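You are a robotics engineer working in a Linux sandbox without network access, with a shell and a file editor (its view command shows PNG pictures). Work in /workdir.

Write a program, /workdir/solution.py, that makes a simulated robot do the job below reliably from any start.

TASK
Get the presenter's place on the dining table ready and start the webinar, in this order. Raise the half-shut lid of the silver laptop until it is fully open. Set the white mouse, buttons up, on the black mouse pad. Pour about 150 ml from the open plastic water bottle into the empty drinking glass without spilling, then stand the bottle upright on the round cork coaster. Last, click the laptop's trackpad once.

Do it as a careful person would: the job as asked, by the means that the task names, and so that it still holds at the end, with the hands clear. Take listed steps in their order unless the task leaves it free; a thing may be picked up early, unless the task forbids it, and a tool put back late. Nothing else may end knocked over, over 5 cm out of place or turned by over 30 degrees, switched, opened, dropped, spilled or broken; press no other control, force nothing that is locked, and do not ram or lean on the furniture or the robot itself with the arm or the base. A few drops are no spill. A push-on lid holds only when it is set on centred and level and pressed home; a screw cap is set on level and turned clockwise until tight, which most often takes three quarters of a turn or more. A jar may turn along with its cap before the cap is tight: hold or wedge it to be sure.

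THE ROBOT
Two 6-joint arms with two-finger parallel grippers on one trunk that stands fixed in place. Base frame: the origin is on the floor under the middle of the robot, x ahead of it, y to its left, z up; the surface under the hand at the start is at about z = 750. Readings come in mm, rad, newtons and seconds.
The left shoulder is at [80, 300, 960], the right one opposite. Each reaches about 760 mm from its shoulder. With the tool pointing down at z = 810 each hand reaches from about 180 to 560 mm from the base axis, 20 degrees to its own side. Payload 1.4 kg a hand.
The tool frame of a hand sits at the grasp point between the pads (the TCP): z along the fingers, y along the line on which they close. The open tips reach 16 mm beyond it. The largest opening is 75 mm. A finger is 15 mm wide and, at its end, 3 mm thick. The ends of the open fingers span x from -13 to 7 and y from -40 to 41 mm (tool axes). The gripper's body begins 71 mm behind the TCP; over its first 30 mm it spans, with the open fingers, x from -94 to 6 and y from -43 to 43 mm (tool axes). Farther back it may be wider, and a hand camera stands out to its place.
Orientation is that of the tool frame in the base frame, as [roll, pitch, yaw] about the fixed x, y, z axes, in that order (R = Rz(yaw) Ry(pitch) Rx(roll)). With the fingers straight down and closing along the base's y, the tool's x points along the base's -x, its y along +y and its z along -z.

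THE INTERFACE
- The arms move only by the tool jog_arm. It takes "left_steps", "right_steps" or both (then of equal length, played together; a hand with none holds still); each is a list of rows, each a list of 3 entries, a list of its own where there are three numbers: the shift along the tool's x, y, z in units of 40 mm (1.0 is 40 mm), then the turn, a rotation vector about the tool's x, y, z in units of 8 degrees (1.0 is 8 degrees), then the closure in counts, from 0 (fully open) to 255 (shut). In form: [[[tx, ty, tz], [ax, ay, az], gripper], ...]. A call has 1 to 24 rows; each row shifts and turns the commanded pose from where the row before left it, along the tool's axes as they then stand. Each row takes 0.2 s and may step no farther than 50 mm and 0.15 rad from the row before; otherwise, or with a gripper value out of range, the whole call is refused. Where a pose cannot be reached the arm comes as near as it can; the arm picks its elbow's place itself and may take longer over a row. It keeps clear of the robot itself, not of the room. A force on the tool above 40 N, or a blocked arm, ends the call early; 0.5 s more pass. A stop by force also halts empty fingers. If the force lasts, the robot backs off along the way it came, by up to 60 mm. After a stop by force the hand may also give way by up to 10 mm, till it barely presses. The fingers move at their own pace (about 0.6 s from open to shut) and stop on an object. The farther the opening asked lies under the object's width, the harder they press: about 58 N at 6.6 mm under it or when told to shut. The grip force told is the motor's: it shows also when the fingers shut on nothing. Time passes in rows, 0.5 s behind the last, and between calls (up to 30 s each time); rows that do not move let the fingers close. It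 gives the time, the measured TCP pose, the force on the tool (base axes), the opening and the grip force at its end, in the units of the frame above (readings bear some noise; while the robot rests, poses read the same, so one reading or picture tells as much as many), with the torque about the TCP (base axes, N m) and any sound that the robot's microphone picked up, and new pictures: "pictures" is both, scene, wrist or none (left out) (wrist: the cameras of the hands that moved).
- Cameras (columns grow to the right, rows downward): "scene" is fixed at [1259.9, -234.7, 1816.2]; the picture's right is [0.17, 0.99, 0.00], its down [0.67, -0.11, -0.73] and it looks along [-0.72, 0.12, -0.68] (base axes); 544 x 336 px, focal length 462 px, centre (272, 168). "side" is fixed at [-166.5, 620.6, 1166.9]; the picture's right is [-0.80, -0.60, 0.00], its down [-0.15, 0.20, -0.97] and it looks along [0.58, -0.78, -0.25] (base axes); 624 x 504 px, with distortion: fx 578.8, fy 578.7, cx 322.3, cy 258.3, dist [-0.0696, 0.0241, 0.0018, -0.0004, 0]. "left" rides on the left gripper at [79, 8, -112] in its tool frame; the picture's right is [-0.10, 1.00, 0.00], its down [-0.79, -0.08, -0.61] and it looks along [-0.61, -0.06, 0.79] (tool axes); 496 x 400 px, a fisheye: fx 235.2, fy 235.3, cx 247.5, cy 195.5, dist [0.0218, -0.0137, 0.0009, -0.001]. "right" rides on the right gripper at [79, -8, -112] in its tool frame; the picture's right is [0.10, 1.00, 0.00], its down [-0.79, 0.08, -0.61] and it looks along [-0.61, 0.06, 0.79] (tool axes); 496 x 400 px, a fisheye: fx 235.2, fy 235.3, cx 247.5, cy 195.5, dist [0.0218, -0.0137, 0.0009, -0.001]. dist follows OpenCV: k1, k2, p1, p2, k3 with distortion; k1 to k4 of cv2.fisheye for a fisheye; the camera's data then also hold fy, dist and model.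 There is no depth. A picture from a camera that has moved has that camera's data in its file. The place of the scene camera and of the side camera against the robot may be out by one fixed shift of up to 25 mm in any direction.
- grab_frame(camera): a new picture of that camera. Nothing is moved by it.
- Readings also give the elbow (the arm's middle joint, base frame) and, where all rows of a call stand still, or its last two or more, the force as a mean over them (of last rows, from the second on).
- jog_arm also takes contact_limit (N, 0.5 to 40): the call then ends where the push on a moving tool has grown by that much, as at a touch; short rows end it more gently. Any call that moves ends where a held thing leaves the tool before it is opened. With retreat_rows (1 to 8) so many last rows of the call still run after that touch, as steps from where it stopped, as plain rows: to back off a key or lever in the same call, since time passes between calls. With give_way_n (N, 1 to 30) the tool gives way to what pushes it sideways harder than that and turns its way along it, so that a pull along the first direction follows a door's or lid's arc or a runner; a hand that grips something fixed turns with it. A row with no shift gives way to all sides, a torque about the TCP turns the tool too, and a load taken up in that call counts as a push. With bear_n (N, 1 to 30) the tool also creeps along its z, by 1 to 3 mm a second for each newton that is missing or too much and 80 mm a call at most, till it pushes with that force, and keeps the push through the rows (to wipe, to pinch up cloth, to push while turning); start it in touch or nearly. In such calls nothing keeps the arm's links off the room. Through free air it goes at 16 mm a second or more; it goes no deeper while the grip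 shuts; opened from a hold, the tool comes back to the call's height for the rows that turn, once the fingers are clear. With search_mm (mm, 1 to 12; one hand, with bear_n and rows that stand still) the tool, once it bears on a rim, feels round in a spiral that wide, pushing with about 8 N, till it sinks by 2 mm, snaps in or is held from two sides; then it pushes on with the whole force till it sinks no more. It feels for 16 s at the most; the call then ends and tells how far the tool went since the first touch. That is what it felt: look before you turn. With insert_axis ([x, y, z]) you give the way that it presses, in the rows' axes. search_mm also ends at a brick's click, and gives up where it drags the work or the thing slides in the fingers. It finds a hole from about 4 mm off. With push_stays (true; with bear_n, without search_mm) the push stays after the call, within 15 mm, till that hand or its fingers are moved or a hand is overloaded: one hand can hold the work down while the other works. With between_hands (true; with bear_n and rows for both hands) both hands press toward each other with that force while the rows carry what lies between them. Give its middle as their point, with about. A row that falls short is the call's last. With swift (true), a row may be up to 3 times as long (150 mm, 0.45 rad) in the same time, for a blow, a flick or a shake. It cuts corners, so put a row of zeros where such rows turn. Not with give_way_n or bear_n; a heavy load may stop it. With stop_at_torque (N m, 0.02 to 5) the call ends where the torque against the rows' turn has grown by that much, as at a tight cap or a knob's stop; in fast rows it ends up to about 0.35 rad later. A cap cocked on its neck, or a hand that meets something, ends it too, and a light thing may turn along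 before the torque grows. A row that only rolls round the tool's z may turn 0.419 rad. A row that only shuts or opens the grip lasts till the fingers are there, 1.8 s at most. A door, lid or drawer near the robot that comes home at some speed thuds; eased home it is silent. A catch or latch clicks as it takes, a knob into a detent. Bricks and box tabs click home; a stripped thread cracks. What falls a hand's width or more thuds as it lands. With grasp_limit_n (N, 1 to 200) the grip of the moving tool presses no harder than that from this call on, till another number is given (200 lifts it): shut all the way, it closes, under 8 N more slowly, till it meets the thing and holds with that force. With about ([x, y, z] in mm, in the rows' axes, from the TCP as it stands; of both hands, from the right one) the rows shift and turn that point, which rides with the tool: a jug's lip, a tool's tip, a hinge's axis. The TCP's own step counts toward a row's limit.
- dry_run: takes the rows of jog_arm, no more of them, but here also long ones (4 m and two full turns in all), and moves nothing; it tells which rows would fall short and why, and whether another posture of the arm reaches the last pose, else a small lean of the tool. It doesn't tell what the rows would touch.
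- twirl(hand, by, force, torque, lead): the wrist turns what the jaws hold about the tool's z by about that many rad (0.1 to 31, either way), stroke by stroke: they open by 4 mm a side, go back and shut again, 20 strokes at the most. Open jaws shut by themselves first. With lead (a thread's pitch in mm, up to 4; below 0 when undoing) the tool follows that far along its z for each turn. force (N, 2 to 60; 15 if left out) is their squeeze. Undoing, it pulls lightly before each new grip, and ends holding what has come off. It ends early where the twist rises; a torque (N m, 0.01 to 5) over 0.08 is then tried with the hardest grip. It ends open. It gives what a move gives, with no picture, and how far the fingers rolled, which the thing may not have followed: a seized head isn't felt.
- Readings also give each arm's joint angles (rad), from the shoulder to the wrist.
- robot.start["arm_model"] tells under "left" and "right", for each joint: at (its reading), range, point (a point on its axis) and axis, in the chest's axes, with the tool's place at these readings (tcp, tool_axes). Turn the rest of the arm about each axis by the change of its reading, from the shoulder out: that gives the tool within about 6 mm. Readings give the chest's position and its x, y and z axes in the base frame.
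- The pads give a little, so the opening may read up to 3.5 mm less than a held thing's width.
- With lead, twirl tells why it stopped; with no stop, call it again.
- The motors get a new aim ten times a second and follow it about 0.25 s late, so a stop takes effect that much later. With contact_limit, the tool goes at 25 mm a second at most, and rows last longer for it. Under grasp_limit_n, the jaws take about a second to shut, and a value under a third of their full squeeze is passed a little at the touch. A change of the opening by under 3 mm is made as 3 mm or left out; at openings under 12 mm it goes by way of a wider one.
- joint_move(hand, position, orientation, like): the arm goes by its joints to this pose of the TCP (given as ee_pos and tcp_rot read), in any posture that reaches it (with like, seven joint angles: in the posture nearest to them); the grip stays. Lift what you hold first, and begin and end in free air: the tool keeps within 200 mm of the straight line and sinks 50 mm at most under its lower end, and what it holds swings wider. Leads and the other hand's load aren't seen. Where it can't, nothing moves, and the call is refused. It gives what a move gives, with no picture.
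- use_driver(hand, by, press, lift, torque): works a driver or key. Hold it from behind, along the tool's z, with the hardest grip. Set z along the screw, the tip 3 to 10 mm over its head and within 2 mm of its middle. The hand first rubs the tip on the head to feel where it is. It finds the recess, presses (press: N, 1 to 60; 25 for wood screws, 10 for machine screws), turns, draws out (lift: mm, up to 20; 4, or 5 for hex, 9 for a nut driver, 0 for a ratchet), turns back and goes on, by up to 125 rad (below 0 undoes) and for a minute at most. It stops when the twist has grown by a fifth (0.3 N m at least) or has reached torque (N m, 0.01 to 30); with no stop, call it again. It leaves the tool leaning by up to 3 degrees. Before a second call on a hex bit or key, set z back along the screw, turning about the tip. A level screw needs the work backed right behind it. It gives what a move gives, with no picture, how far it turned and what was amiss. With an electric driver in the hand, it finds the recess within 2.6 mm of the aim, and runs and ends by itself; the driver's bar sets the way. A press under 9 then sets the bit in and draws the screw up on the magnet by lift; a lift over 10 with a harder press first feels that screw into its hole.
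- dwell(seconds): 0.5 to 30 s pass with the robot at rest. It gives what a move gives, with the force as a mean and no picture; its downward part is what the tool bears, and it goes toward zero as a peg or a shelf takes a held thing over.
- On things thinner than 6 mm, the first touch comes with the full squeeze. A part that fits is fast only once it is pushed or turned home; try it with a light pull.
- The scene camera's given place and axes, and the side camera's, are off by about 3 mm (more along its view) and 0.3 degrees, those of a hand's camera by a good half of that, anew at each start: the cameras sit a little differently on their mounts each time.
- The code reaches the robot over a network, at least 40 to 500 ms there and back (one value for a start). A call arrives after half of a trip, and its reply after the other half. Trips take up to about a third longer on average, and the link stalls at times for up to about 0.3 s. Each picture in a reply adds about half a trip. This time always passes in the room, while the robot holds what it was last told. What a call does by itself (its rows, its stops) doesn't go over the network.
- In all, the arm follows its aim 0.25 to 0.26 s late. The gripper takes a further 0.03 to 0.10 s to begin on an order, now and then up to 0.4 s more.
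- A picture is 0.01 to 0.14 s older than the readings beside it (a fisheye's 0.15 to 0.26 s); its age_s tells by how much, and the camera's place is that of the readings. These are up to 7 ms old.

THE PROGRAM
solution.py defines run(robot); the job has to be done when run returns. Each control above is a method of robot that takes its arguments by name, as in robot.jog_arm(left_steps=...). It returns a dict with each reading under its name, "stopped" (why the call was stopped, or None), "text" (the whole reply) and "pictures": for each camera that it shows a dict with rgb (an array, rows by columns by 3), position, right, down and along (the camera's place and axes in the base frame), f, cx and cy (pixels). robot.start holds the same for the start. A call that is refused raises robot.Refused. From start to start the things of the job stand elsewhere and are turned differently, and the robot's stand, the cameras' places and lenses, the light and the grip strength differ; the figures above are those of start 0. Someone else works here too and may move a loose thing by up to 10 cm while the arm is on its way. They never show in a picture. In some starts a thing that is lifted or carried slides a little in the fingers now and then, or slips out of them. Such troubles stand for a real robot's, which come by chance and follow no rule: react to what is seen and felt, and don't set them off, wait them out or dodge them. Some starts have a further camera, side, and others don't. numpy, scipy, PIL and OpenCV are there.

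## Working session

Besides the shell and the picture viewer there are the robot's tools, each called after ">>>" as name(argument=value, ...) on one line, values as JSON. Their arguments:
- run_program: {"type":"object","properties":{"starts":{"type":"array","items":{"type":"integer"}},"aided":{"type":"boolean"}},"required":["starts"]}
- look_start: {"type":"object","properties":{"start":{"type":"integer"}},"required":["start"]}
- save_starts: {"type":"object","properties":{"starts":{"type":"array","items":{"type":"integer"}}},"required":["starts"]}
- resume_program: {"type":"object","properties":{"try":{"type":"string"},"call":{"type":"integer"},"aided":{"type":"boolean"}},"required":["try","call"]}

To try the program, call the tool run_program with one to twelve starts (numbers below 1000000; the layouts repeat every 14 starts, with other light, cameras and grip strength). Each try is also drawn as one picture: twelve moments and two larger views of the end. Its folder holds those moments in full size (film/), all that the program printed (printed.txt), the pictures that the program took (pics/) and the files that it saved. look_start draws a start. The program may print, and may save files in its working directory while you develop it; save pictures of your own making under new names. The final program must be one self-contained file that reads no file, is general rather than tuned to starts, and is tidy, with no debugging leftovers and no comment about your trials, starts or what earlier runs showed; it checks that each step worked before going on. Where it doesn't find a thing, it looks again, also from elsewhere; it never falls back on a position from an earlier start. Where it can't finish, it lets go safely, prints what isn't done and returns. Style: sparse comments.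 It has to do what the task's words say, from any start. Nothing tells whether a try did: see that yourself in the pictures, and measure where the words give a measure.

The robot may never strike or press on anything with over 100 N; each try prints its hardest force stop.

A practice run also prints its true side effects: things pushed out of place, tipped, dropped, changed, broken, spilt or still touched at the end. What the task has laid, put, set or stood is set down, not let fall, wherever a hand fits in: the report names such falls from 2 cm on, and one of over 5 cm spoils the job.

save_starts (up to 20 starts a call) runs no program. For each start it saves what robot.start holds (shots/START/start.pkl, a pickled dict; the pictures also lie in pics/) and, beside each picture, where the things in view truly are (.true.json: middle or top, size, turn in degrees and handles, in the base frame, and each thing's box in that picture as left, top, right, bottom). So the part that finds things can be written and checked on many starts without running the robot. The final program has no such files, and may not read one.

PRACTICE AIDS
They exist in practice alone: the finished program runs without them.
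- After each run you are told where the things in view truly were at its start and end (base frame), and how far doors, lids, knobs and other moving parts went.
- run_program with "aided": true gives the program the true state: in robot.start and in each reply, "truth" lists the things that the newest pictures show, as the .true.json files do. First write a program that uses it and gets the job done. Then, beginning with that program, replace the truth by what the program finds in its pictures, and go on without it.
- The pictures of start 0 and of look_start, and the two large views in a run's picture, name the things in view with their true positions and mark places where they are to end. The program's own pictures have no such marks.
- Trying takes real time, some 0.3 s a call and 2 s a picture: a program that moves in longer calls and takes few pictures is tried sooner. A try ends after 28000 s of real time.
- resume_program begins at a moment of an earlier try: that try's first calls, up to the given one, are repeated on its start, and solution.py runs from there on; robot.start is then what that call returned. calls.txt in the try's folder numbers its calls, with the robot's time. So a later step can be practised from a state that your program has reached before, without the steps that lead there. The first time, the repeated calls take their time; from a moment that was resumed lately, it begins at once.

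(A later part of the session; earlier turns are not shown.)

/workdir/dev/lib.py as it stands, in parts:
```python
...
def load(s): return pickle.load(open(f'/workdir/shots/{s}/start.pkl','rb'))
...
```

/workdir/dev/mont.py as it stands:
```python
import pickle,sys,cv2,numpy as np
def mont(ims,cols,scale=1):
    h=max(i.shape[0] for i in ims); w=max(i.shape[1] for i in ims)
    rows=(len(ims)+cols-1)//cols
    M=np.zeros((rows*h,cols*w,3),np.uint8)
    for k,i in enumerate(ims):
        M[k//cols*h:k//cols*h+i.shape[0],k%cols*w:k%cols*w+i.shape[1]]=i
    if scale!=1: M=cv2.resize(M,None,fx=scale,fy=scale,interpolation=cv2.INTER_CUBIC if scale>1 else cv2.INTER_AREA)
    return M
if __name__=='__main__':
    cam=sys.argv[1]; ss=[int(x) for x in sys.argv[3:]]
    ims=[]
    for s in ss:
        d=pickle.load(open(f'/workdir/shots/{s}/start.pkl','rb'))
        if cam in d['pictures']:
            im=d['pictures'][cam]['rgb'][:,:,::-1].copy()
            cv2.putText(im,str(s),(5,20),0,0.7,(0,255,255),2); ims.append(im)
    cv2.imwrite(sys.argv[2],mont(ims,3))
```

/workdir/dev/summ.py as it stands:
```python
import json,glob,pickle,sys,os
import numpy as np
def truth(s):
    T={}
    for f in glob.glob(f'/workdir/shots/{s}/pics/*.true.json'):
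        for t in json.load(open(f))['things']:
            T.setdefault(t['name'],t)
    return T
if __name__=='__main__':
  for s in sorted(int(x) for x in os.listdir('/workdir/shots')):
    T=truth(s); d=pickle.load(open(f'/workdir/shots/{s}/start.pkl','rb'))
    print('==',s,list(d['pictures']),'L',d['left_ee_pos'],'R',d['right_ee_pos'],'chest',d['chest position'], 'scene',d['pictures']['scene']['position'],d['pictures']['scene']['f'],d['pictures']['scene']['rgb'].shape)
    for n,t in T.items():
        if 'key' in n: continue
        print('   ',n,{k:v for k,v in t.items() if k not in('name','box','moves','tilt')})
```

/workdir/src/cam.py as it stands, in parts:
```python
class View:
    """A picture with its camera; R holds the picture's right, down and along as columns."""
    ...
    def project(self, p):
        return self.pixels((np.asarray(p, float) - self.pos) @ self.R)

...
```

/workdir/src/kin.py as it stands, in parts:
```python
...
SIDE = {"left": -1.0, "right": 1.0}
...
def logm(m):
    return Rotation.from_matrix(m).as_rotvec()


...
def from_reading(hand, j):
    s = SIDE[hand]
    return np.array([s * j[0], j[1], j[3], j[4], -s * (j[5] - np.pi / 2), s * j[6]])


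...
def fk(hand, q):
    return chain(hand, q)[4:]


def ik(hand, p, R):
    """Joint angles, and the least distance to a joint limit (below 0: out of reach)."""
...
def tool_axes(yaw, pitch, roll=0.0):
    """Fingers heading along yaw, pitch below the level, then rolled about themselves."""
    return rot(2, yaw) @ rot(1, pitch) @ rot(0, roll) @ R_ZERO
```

View /workdir/view/a.png

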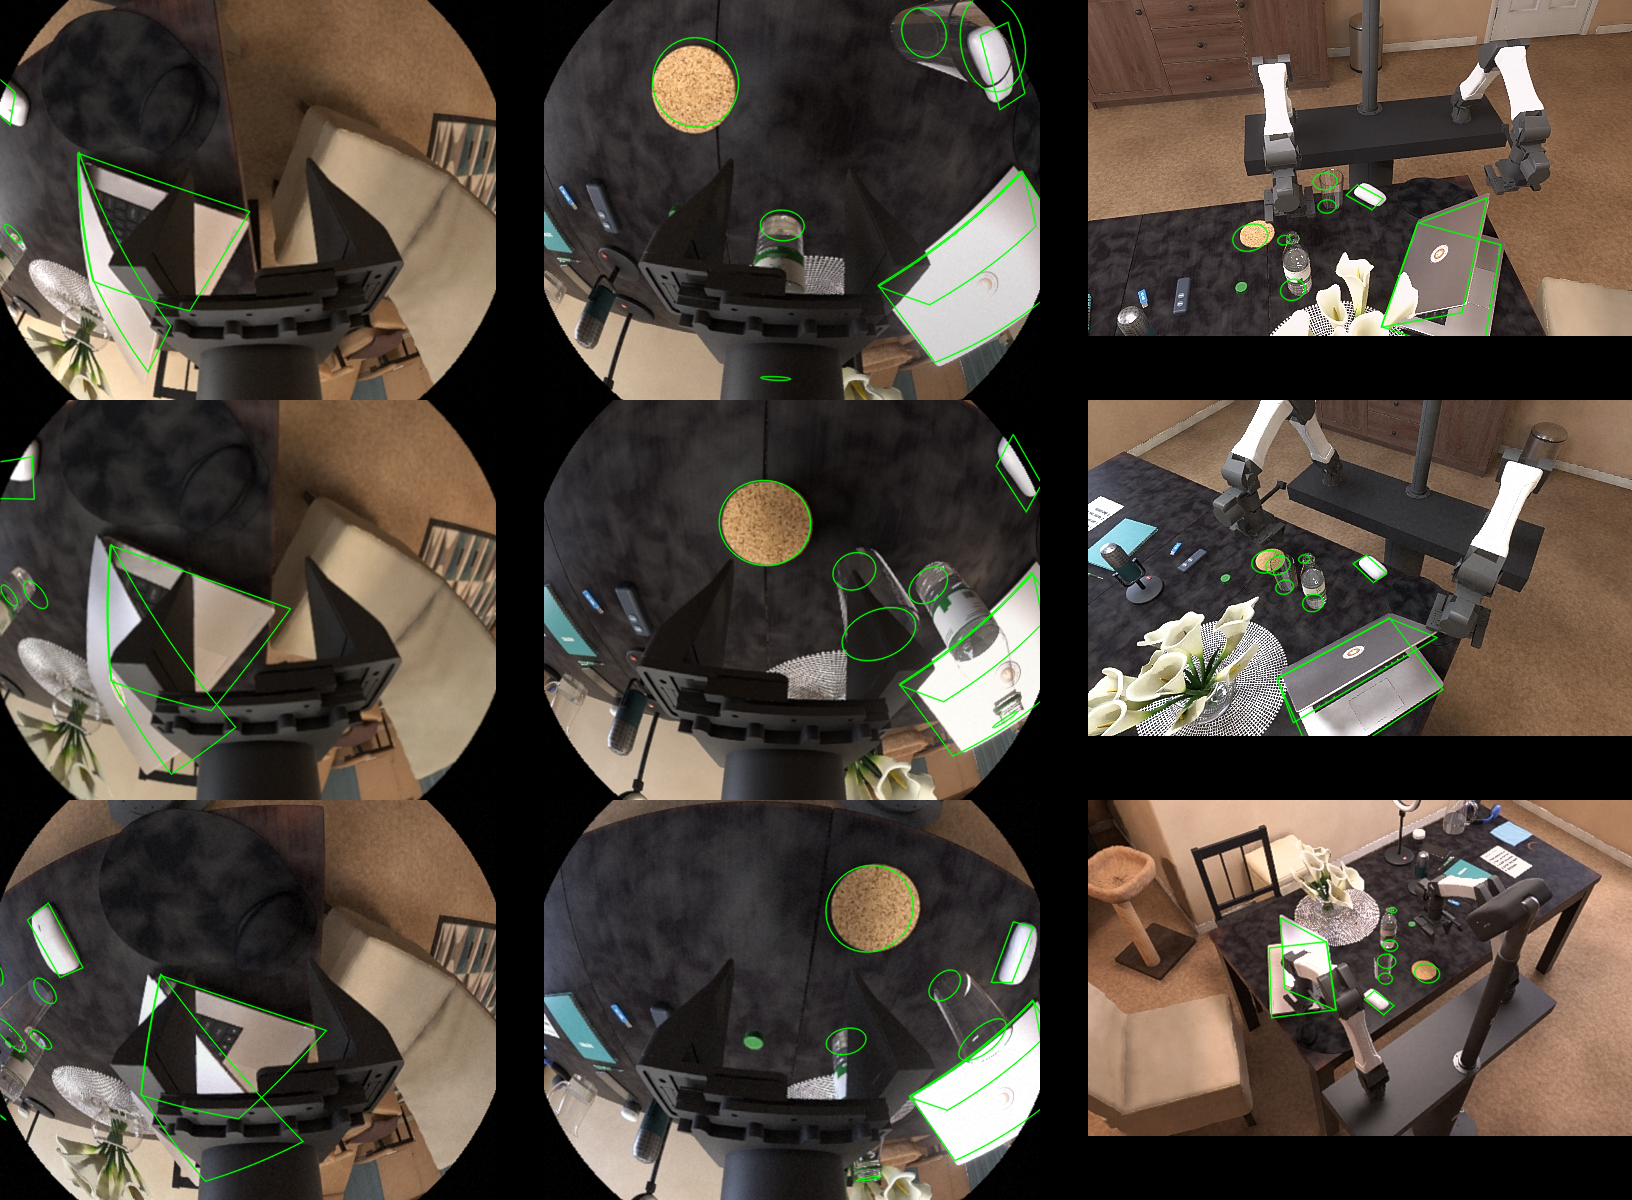

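```bash
cd /workdir; cat > exp/e2.py <<'E'
import pickle, time
def run(robot):
    log=[('start',None,robot.start)]
    def pose(r,h): return np.array(r[h+'_ee_pos']),Rotation.from_euler('xyz',r[h+'_tcp_rot']).as_matrix()
    def call(name,**k):
        r=getattr(robot,name)(**k); log.append((name,k,r)); return r
    r=robot.start
    cmd={h:pose(r,h) for h in SIDE}
    def go(h,q1):
        q0=ik(h,*cmd[h])[0]
        qs=np.linspace(q0,q1,200);P,R=fk(h,qs)
        n=int(max(np.linalg.norm(np.diff(P,axis=0),axis=1).sum()/35,np.linalg.norm(logm(R[:-1].transpose(0,2,1)@R[1:]),axis=1).sum()/0.11))+1
        P,R=fk(h,np.linspace(q0,q1,n+1)[1:]);rows=[];p0,R0=cmd[h]
        for p,Rr in zip(P,R):
            rows.append([list(R0.T@(p-p0)/40),list(logm(R0.T@Rr)/np.radians(8)),0]);p0,R0=p,Rr
        cmd[h]=(p0,R0)
        rows+= [[[0,0,0],[0,0,0],0]]*2
        for i in range(0,len(rows),24):
            r=call('jog_arm',**{h+'_steps':rows[i:i+24]})
            if r['stopped']: print('STOP',r['stopped'])
        p,Rm=pose(r,h)
        print(h,np.round(q1,2),'dp',np.round(p-p0,1),'dq',np.round(np.degrees(from_reading(h,r[h+'_joint angles'])-q1),2),'F',r[h+'_contact_force'],r['time_s'])
        g=call('grab_frame',camera=h); g['reading']=r; g['qcmd']=q1
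    rng=np.random.default_rng(1)
    for h in SIDE:
        go(h,ik(h,np.array([330,-300*SIDE[h],1060.]),tool_axes(0,1.1))[0])
    for h in SIDE:
        k=0
        home=ik(h,*cmd[h])[0]
        while k<26:
            p=np.array([rng.uniform(230,480),-SIDE[h]*rng.uniform(-30,380),rng.uniform(1030,1130)])
            R=tool_axes(rng.uniform(-1.3,1.3),rng.uniform(0.7,1.9),rng.uniform(-1.5,1.5))
            q,m=ik(h,p,R)
            if m<0.12: continue
            cam=p+R@[79,0,-112]; al=R@[-.61,0,.79]
            if cam[2]<1030 or al[2]>-0.45: continue
            hit=cam+al*(750-cam[2])/al[2]
            if not(300<hit[0]<750 and -450<hit[1]<250): continue
            qs=np.linspace(ik(h,*cmd[h])[0],q,30);P,RR=fk(h,qs)
            if P[:,2].min()<1025 or (P+RR@[79,0,-112])[:,2].min()<1020 or P[:,0].max()>500 or P[:,0].min()<200: continue
            go(h,q);k+=1
        go(h,home)
    call('grab_frame',camera='scene')
    pickle.dump(log,open('log.pkl','wb'))
E
cat src/kin.py exp/e2.py > solution.py
```

```text
(no output)
```

>>> run_program(starts=[3,6], aided=true)

```text
start 3: the program ran to its end; ended at 189 s after 113 calls; force stops 0; side effects: none; picture: runs/003_start3/film.png
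truly, at the start (base frame, mm): laptop lid middle [596.0, 111.0, 847.0], turned to 44.7 degrees (shut 0.0, open 105.0); computer mouse middle [271.0, -9.0, 764.0], turned 160.0 degrees; mouse pad middle [324.0, 202.0, 762.0], turned 0.0 degrees; water bottle middle [470.0, -98.0, 856.0], turned 155.0 degrees; drinking glass middle [464.0, -214.0, 805.0], turned -171.0 degrees; cork coaster middle [412.0, -329.0, 753.0], turned 5.0 degrees; trackpad middle [651.0, 209.0, 765.0], slid to -0.0 (shut 0.0, open 1.0); right arrow key middle [506.0, 215.0, 764.0], slid to -0.0 (shut 0.0, open 2.0); enter key middle [493.0, 178.0, 764.0], slid to -0.0 (shut 0.0, open 2.0); down arrow key middle [523.0, 205.0, 764.0], slid to -0.0 (shut 0.0, open 2.0); backslash key middle [478.0, 165.0, 764.0], slid to -0.0 (shut 0.0, open 2.0); delete key middle [473.0, 145.0, 764.0], slid to -0.0 (shut 0.0, open 2.0); right bracket key middle [495.0, 155.0, 764.0], slid to -0.0 (shut 0.0, open 2.0); up arrow key middle [539.0, 196.0, 764.0], slid to -0.0 (shut 0.0, open 2.0); quote key middle [516.0, 165.0, 764.0], slid to -0.0 (shut 0.0, open 2.0); lid middle [550.0, -400.0, 756.0], turned 0.0 degrees
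truly, at the end (base frame, mm): laptop lid middle [596.0, 111.0, 847.0], turned to 44.7 degrees (shut 0.0, open 105.0); computer mouse middle [271.0, -9.0, 764.0], turned 160.0 degrees; mouse pad middle [324.0, 202.0, 762.0], turned 0.0 degrees; water bottle middle [470.0, -98.0, 856.0], turned 155.0 degrees; drinking glass middle [464.0, -214.0, 805.0], turned -171.0 degrees; cork coaster middle [412.0, -329.0, 753.0], turned 5.0 degrees; trackpad middle [651.0, 209.0, 765.0], slid to -0.0 (shut 0.0, open 1.0); right arrow key middle [506.0, 215.0, 764.0], slid to -0.0 (shut 0.0, open 2.0); backslash key middle [478.0, 165.0, 764.0], slid to -0.0 (shut 0.0, open 2.0); enter key middle [493.0, 178.0, 764.0], slid to -0.0 (shut 0.0, open 2.0); right shift key middle [507.0, 192.0, 764.0], slid to -0.0 (shut 0.0, open 2.0); down arrow key middle [523.0, 205.0, 764.0], slid to -0.0 (shut 0.0, open 2.0); up arrow key middle [539.0, 196.0, 764.0], slid to -0.0 (shut 0.0, open 2.0); lid middle [550.0, -400.0, 756.0], turned 0.0 degrees; left arrow key middle [556.0, 187.0, 764.0], slid to -0.0 (shut 0.0, open 2.0); left mouse button middle [277.0, -38.0, 767.0], slid to -0.0 (shut 0.0, open 1.0)
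truly, parts that move: laptop lid turns from 0 (shut) to 105 (open) degrees: 44.7 at the start, 44.7 to 44.7 on the way, 44.7 at the end; trackpad slides from 0 (shut) to 1 (open) mm: -0 at the start, -0 to -0 on the way, -0 at the end; right arrow key slides from 0 (shut) to 2 (open) mm: -0 at the start, -0 to -0 on the way, -0 at the end; enter key slides from 0 (shut) to 2 (open) mm: -0 at the start, -0 to -0 on the way, -0 at the end; down arrow key slides from 0 (shut) to 2 (open) mm: -0 at the start, -0 to -0 on the way, -0 at the end; backslash key slides from 0 (shut) to 2 (open) mm: -0 at the start, -0 to -0 on the way, -0 at the end; delete key slides from 0 (shut) to 2 (open) mm: -0 at the start, -0 to -0 on the way, -0 at the end; right bracket key slides from 0 (shut) to 2 (open) mm: -0 at the start, -0 to -0 on the way, -0 at the end
.34  0.34] F [-4.8, -1.1, -3.4] 125.9
right [ 0.77  0.26  1.14  1.4  -0.34 -0.47] dp [-0.6 -1.1 -0.9] dq [-0.11 -0.52  0.81 -0.4  -0.07  0.4 ] F [-0.3, -1.1, 0.5] 130.1
right [ 0.35  0.04  1.52  1.3   0.19 -0.88] dp [ 1.5 -0.3 -2.2] dq [ 0.13  0.35  0.15 -0.29 -0.59  0.17] F [1.4, 0.8, 0.4] 132.2
right [ 0.74 -0.34  2.01  1.14 -0.61 -0.39] dp [ 1.   0.2 -1. ] dq [-0.29  0.14  0.07 -0.34  0.39 -0.58] F [1.9, 1.3, 1.7] 135.0
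right [ 0.83  0.14  1.5   1.05 -0.11  1.63] dp [-0.3 -4.7 -1.2] dq [-0.32 -0.47  0.58  0.34 -0.15 -0.25] F [-2.5, -3.3, -2.2] 140.1
right [ 0.37  0.05  1.53  1.33  0.06 -1.16] dp [ 2.2  0.3 -2.2] dq [ 0.13  0.62 -0.03 -0.38 -0.44  0.29] F [2.1, 1.8, 0.9] 145.9
right [ 0.35 -0.18  1.94  0.62 -0.05 -1.39] dp [-0.   2.6 -2.1] dq [ 0.48  0.43 -0.08  0.04 -0.15  0.48] F [3.0, 2.4, 0.4] 148.5
right [ 0.84 -0.52  1.94  1.25 -0.38 -0.35] dp [ 0.7  3.6 -1.4] dq [ 0.29  0.34  0.16 -0.56  0.28  0.37] F [1.6, -0.1, 0.8] 151.0
right [ 0.54  0.04  1.35  1.4  -0.06 -1.25] dp [-3.  -0.2  0.1] dq [ 0.63 -0.84  0.99 -0.46 -0.81  0.86] F [-3.0, -1.1, -3.6] 153.8
right [ 0.08 -0.13  1.63  1.32 -0.11 -0.36] dp [-0.7  0.7  0.2] dq [ 0.15 -0.02 -0.04  0.3   0.17 -0.37] F [1.6, 0.2, 2.1] 157.8
right [-0.37 -0.29  1.85  1.41  0.05 -0.26] dp [ 1.  -1.6  0.3] dq [-0.01 -0.03 -0.02 -0.32 -0.23 -0.31] F [1.6, -0.2, 1.2] 160.4
right [-0.11 -0.08  1.73  1.05  0.15 -1.54] dp [-3.5 -0.4 -1.3] dq [ 0.08 -0.27  0.33  0.4  -0.39  0.63] F [-1.8, -0.6, -1.3] 164.7
right [ 0.26 -0.04  1.63  1.38  0.11 -0.74] dp [-1.7 -1.7 -1.7] dq [-0.34 -0.63  1.01 -0.36  0.19 -0.61] F [-2.2, -1.5, -2.9] 167.3
right [-0.16 -0.08  1.69  1.23 -0.01 -0.26] dp [ 1.   1.3 -1. ] dq [ 0.22  0.42 -0.19  0.04  0.22 -0.39] F [1.1, 0.7, 1.4] 170.5
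right [ 0.13 -0.44  1.9   1.34  0.16  0.42] dp [ 0.9 -0.8  0.1] dq [ 0.12 -0.13  0.02 -0.24 -0.37  0.09] F [1.5, 0.0, 1.5] 172.8
right [0.65 0.26 1.16 1.34 0.22 0.89] dp [-1.7 -4.3 -3.3] dq [-0.15 -1.38  2.41 -1.09 -0.52 -0.35] F [-2.6, -2.9, -3.2] 175.6
right [0.86 0.16 1.44 1.33 0.04 0.44] dp [ 2.8  2.1 -2.3] dq [-0.27  0.85 -0.5  -0.16  0.2   0.31] F [2.4, 1.7, 3.0] 178.2
right [ 0.08  0.11  1.31  1.37 -0.12 -0.89] dp [ 0.2  2.  -5.6] dq [ 0.34  0.27  0.71 -0.32 -0.02  0.53] F [0.9, 0.2, -1.7] 181.5
right [-0.2  -0.68  2.05  1.33  0.13 -1.73] dp [ 0.6 -0.9  1.4] dq [ 0.29  0.29 -0.37  0.07 -0.65  0.32] F [1.8, 0.9, 2.4] 184.1
right [ 0.   -0.23  1.73  1.17  0.   -0.  ] dp [-2.8 -1.  -2.8] dq [-0.17 -0.39  0.81  0.05  0.1  -0.4 ] F [-1.9, -0.7, -1.8] 188.4

start 6: the program ran to its end; ended at 205 s after 113 calls; force stops 0; side effects: none; picture: runs/003_start6/film.png
truly, at the start (base frame, mm): laptop lid middle [596.0, 61.0, 847.0], turned to 44.8 degrees (shut 0.0, open 105.0); computer mouse middle [275.0, -92.0, 764.0], turned 54.0 degrees; mouse pad middle [324.0, 152.0, 762.0], turned 0.0 degrees; water bottle middle [556.0, -306.0, 856.0], turned 162.0 degrees; drinking glass middle [425.0, -151.0, 805.0], turned -88.0 degrees; cork coaster middle [310.0, -366.0, 753.0], turned -179.0 degrees; trackpad middle [651.0, 159.0, 765.0], slid to -0.0 (shut 0.0, open 1.0); right arrow key middle [506.0, 165.0, 764.0], slid to -0.0 (shut 0.0, open 2.0); down arrow key middle [523.0, 155.0, 764.0], slid to -0.0 (shut 0.0, open 2.0); right shift key middle [507.0, 142.0, 764.0], slid to -0.0 (shut 0.0, open 2.0); enter key middle [493.0, 128.0, 764.0], slid to -0.0 (shut 0.0, open 2.0); backslash key middle [478.0, 115.0, 764.0], slid to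 -0.0 (shut 0.0, open 2.0); up arrow key middle [539.0, 146.0, 764.0], slid to -0.0 (shut 0.0, open 2.0); lid middle [550.0, -450.0, 756.0], turned 0.0 degrees; right bracket key middle [495.0, 105.0, 764.0], slid to -0.0 (shut 0.0, open 2.0); delete key middle [473.0, 95.0, 764.0], slid to -0.0 (shut 0.0, open 2.0)
truly, at the end (base frame, mm): laptop lid middle [596.0, 61.0, 847.0], turned to 44.8 degrees (shut 0.0, open 105.0); computer mouse middle [275.0, -92.0, 764.0], turned 54.0 degrees; mouse pad middle [324.0, 152.0, 762.0], turned 0.0 degrees; water bottle middle [556.0, -306.0, 856.0], turned 162.0 degrees; drinking glass middle [425.0, -151.0, 805.0], turned -88.0 degrees; cork coaster middle [310.0, -366.0, 753.0], turned -179.0 degrees; trackpad middle [651.0, 159.0, 765.0], slid to -0.0 (shut 0.0, open 1.0); right arrow key middle [506.0, 165.0, 764.0], slid to -0.0 (shut 0.0, open 2.0); left mouse button middle [245.0, -89.0, 767.0], slid to -0.0 (shut 0.0, open 1.0); mouse wheel middle [254.0, -77.0, 768.0], turned to 0.0 degrees (shut 0.0, open 360.0); backslash key middle [478.0, 115.0, 764.0], slid to -0.0 (shut 0.0, open 2.0); enter key middle [493.0, 128.0, 764.0], slid to -0.0 (shut 0.0, open 2.0); right shift key middle [507.0, 142.0, 764.0], slid to -0.0 (shut 0.0, open 2.0); down arrow key middle [523.0, 155.0, 764.0], slid to -0.0 (shut 0.0, open 2.0); right mouse button middle [264.0, -64.0, 767.0], slid to -0.0 (shut 0.0, open 1.0); delete key middle [473.0, 95.0, 764.0], slid to -0.0 (shut 0.0, open 2.0)
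truly, parts that move: laptop lid turns from 0 (shut) to 105 (open) degrees: 44.8 at the start, 44.8 to 44.8 on the way, 44.8 at the end; trackpad slides from 0 (shut) to 1 (open) mm: -0 at the start, -0 to -0 on the way, -0 at the end; right arrow key slides from 0 (shut) to 2 (open) mm: -0 at the start, -0 to -0 on the way, -0 at the end; down arrow key slides from 0 (shut) to 2 (open) mm: -0 at the start, -0 to -0 on the way, -0 at the end; right shift key slides from 0 (shut) to 2 (open) mm: -0 at the start, -0 to -0 on the way, -0 at the end; enter key slides from 0 (shut) to 2 (open) mm: -0 at the start, -0 to -0 on the way, -0 at the end; backslash key slides from 0 (shut) to 2 (open) mm: -0 at the start, -0 to -0 on the way, -0 at the end; up arrow key slides from 0 (shut) to 2 (open) mm: -0 at the start, -0 to -0 on the way, -0 at the end
.17  0.22] F [-4.1, -1.0, -2.9] 136.0
right [ 0.77  0.26  1.14  1.4  -0.34 -0.47] dp [-1.4 -1.9 -0.7] dq [-0.29 -0.69  0.92 -0.4   0.56  0.12] F [-2.1, -2.0, -2.7] 140.5
right [ 0.35  0.04  1.52  1.3   0.19 -0.88] dp [ 1.  -0.  -1.3] dq [ 0.13  0.52 -0.3   0.11 -0.47  0.29] F [3.1, 0.8, 2.1] 142.9
right [ 0.74 -0.34  2.01  1.14 -0.61 -0.39] dp [ 1.   0.5 -0.2] dq [-0.29  0.09 -0.1  -0.22  0.67 -0.81] F [2.3, 2.0, 1.4] 145.9
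right [ 0.83  0.14  1.5   1.05 -0.11  1.63] dp [-0.  -4.  -1.1] dq [-0.32 -0.47  0.69  0.05 -0.27 -0.43] F [-1.6, -3.6, -1.6] 151.4
right [ 0.37  0.05  1.53  1.33  0.06 -1.16] dp [ 1.9  0.9 -1.6] dq [ 0.02  0.27  0.09 -0.49 -0.16  0.29] F [2.4, 1.2, 2.7] 157.4
right [ 0.35 -0.18  1.94  0.62 -0.05 -1.39] dp [-0.4  1.3 -2.2] dq [ 0.19  0.43 -0.31  0.5   0.02  0.48] F [2.0, 1.4, 1.3] 160.2
right [ 0.84 -0.52  1.94  1.25 -0.38 -0.35] dp [ 0.6  0.8 -2.4] dq [-0.11  0.22  0.39 -0.33  0.17 -0.09] F [1.3, -0.5, 0.1] 163.1
right [ 0.54  0.04  1.35  1.4  -0.06 -1.25] dp [-1.6 -1.  -0.5] dq [ 0.06 -0.67  0.76 -0.35 -0.    0.34] F [-3.8, -1.6, -4.1] 166.1
right [ 0.08 -0.13  1.63  1.32 -0.11 -0.36] dp [ 0.2  0.7 -0.8] dq [ 0.09  0.09  0.07  0.02  0.17 -0.54] F [1.8, 0.3, 3.2] 170.3
right [-0.37 -0.29  1.85  1.41  0.05 -0.26] dp [ 2.1 -1.3  0.3] dq [ 0.05 -0.03 -0.08 -0.43 -0.17 -0.31] F [1.3, -1.0, 1.4] 173.1
right [-0.11 -0.08  1.73  1.05  0.15 -1.54] dp [-3.5 -1.5 -1.8] dq [-0.32 -0.27  0.56  0.28  0.01  0.12] F [-0.7, -0.4, 0.1] 177.7
right [ 0.26 -0.04  1.63  1.38  0.11 -0.74] dp [-1.7 -1.7 -1.3] dq [-0.34 -0.52  0.78 -0.3   0.31 -0.61] F [-2.8, -2.1, -2.2] 180.6
right [-0.16 -0.08  1.69  1.23 -0.01 -0.26] dp [ 0.6  0.4 -1.1] dq [-0.07  0.25  0.04 -0.07  0.45 -0.67] F [2.8, 0.0, 1.1] 184.0
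right [ 0.13 -0.44  1.9   1.34  0.16  0.42] dp [ 3.5 -2.   0.5] dq [-0.57  0.28 -0.15 -0.47  0.03 -0.82] F [1.3, -1.0, 2.3] 186.7
right [0.65 0.26 1.16 1.34 0.22 0.89] dp [-1.7 -4.4 -0.4] dq [-0.27 -1.15  1.55 -0.46 -0.12 -0.35] F [-4.7, -4.2, -6.1] 189.7
right [0.86 0.16 1.44 1.33 0.04 0.44] dp [ 2.1  0.4 -1.9] dq [-0.5   0.45 -0.05 -0.16  0.49  0.03] F [3.5, 2.7, 1.9] 192.6
right [ 0.08  0.11  1.31  1.37 -0.12 -0.89] dp [ 0.7 -0.1 -4. ] dq [-0.18  0.62  0.08  0.08  0.27 -0.05] F [1.1, 2.0, 0.2] 196.2
right [-0.2  -0.68  2.05  1.33  0.13 -1.73] dp [ 0.8 -1.4  0.8] dq [-0.23  0.29 -0.26 -0.1  -0.14  0.15] F [1.0, 0.4, 1.7] 199.0
right [ 0.   -0.23  1.73  1.17  0.   -0.  ] dp [-3.5 -1.2 -2.9] dq [-0.4  -0.56  0.98 -0.06  0.39 -0.52] F [-1.8, -1.4, -1.9] 203.7
```

```bash
cd /workdir; cat >> dev/lib.py <<'E'
def load_views(run):
    log=pickle.load(open(f'/workdir/runs/{run}/log.pkl','rb'));V=[];last=None
    for name,k,r in log:
        if 'left_joint angles' in r: last=r
        for c,p in r.get('pictures',{}).items():
            v=View(p);v.name=c;v.truth=r.get('truth')
            if c in SIDE:
                v.hand=c;v.q=from_reading(c,last[c+'_joint angles']);v.tcp=np.array(last[c+'_ee_pos']);v.Rt=Rotation.from_euler('xyz',last[c+'_tcp_rot']).as_matrix();v.qcmd=r.get('qcmd');v.reading=last
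            V.append(v)
    return V
E
cat > dev/v1.py <<'E'
exec(open('/workdir/dev/lib.py').read())
V=load_views('003_start3');T=truth(3);ims=[]
for v in V[6:12]+V[34:40]:
    im=v.rgb[:,:,::-1].copy();ims.append(im)
cv2.imwrite('view/a.png',mont(ims,4))
E
python3 dev/v1.py
```

```text
(no output)
```

View /workdir/view/a.png

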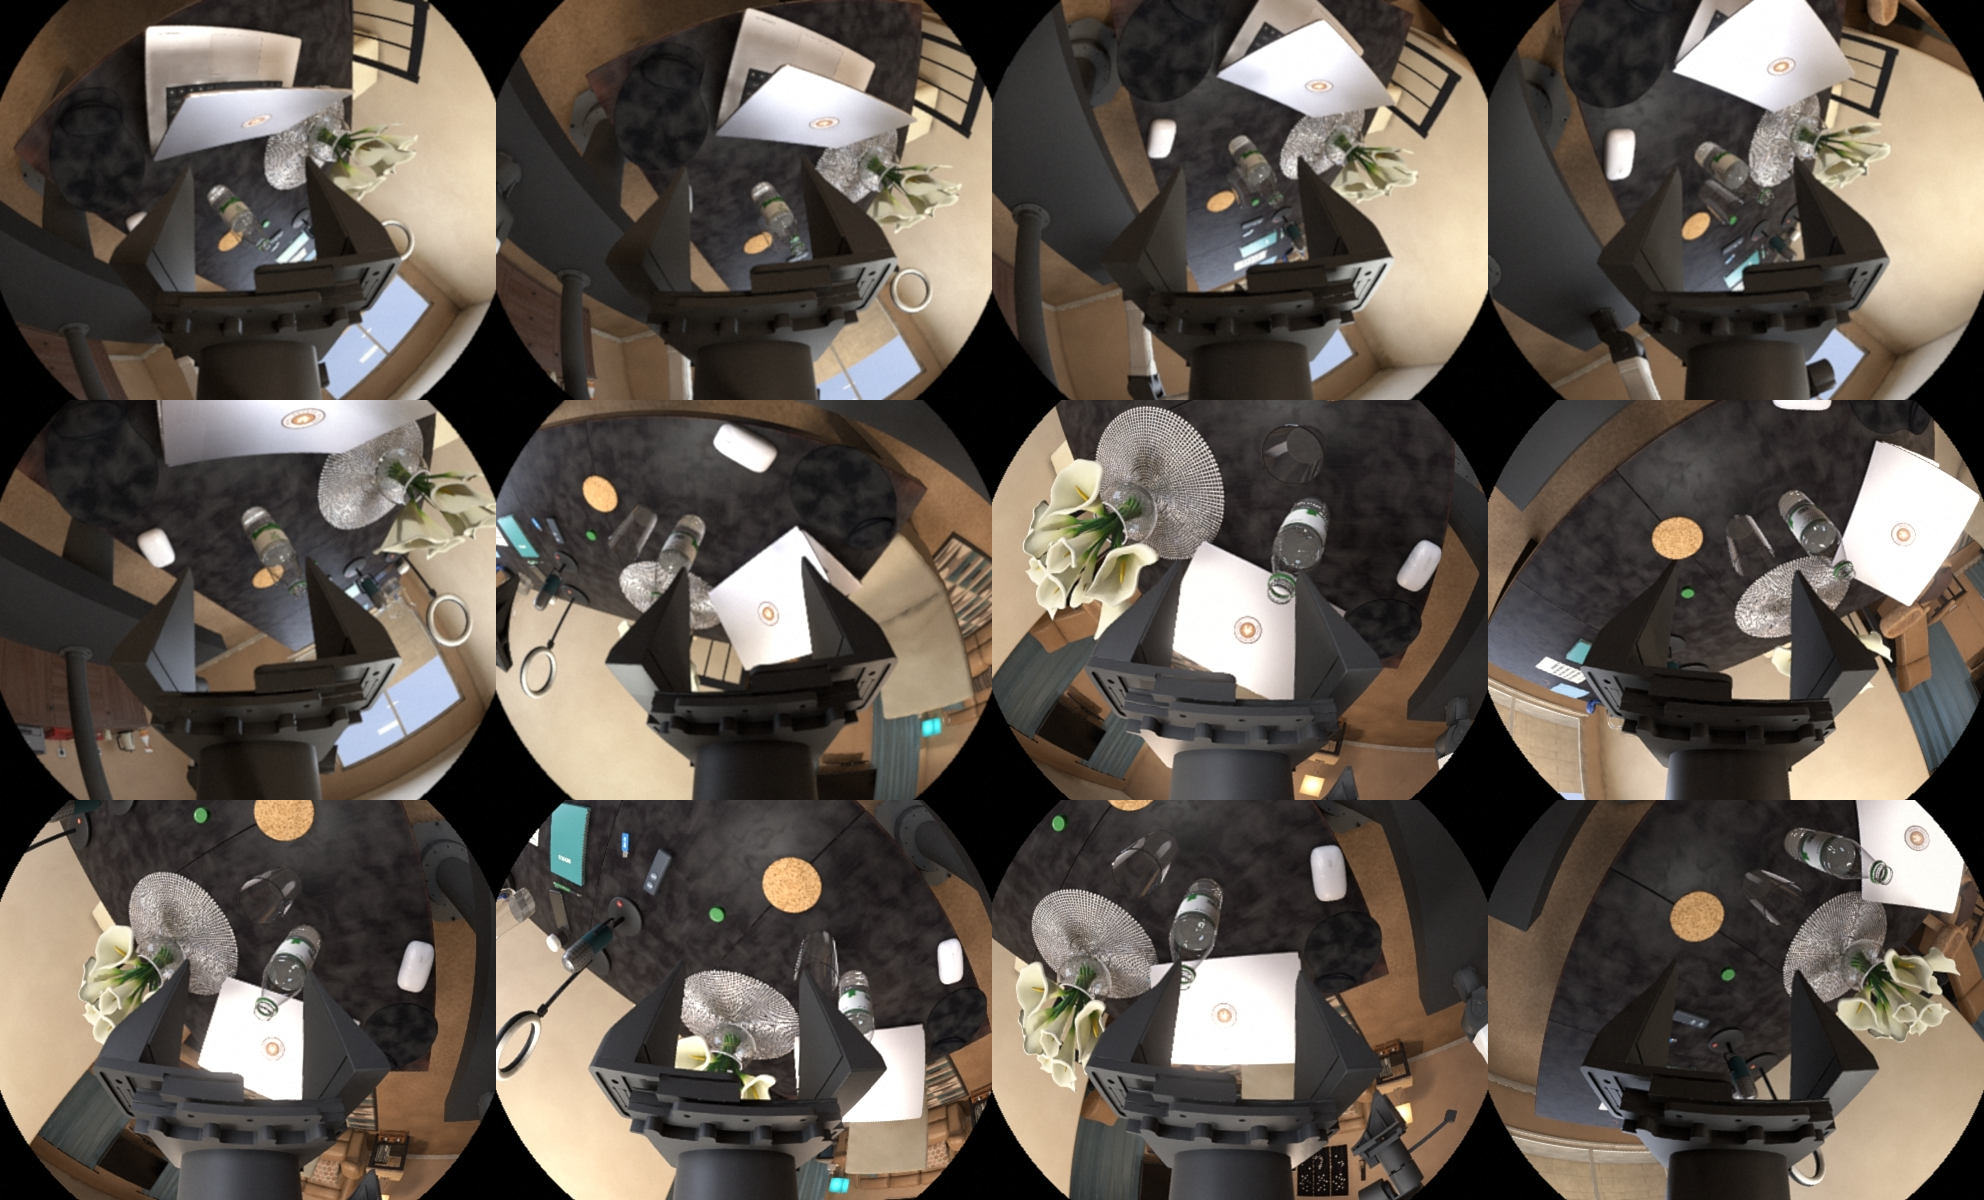

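```bash
cd /workdir; cat > dev/mask.py <<'E'
exec(open('/workdir/dev/lib.py').read())
ims=[]
for h in SIDE:
    A=[]
    for run in['003_start3','003_start6']:
        A+=[v.rgb.max(-1) for v in load_views(run) if v.hand==h]
    m=np.percentile(np.array(A),97,axis=0).astype(np.uint8)
    im=cv2.cvtColor(m,cv2.COLOR_GRAY2BGR);im=cv2.resize(im,None,fx=2,fy=2)
    for x in range(0,496,50): cv2.line(im,(2*x,0),(2*x,800),(0,200,0),1);cv2.putText(im,str(x),(2*x,12),0,.4,(0,0,255))
    for y in range(0,400,50): cv2.line(im,(0,2*y),(992,2*y),(0,200,0),1);cv2.putText(im,str(y),(0,2*y),0,.4,(0,0,255))
    ims.append(im)
cv2.imwrite('view/a.png',mont(ims,2))
V=load_views('003_start3');ims=[]
X,Y=np.meshgrid(np.arange(150,850,2.),np.arange(-600,350,2.),indexing='ij');G=np.stack([X,Y,X*0+750],-1)
for v in [V[i] for i in(6,9,11,34,35,37,2,0)]:
    uv=v.project(G).astype(np.float32);g=np.log(v.rgb.astype(np.float32).mean(-1)+8)
    r=cv2.remap(g,uv[...,0],uv[...,1],cv2.INTER_LINEAR);r=cv2.GaussianBlur(r,(0,0),1)-cv2.GaussianBlur(r,(0,0),10)
    ims.append(cv2.cvtColor(np.clip(128+r*600,0,255).astype(np.uint8),cv2.COLOR_GRAY2BGR))
cv2.imwrite('view/b.png',mont(ims,4))
E
python3 dev/mask.py
```

```text
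(no output)
```

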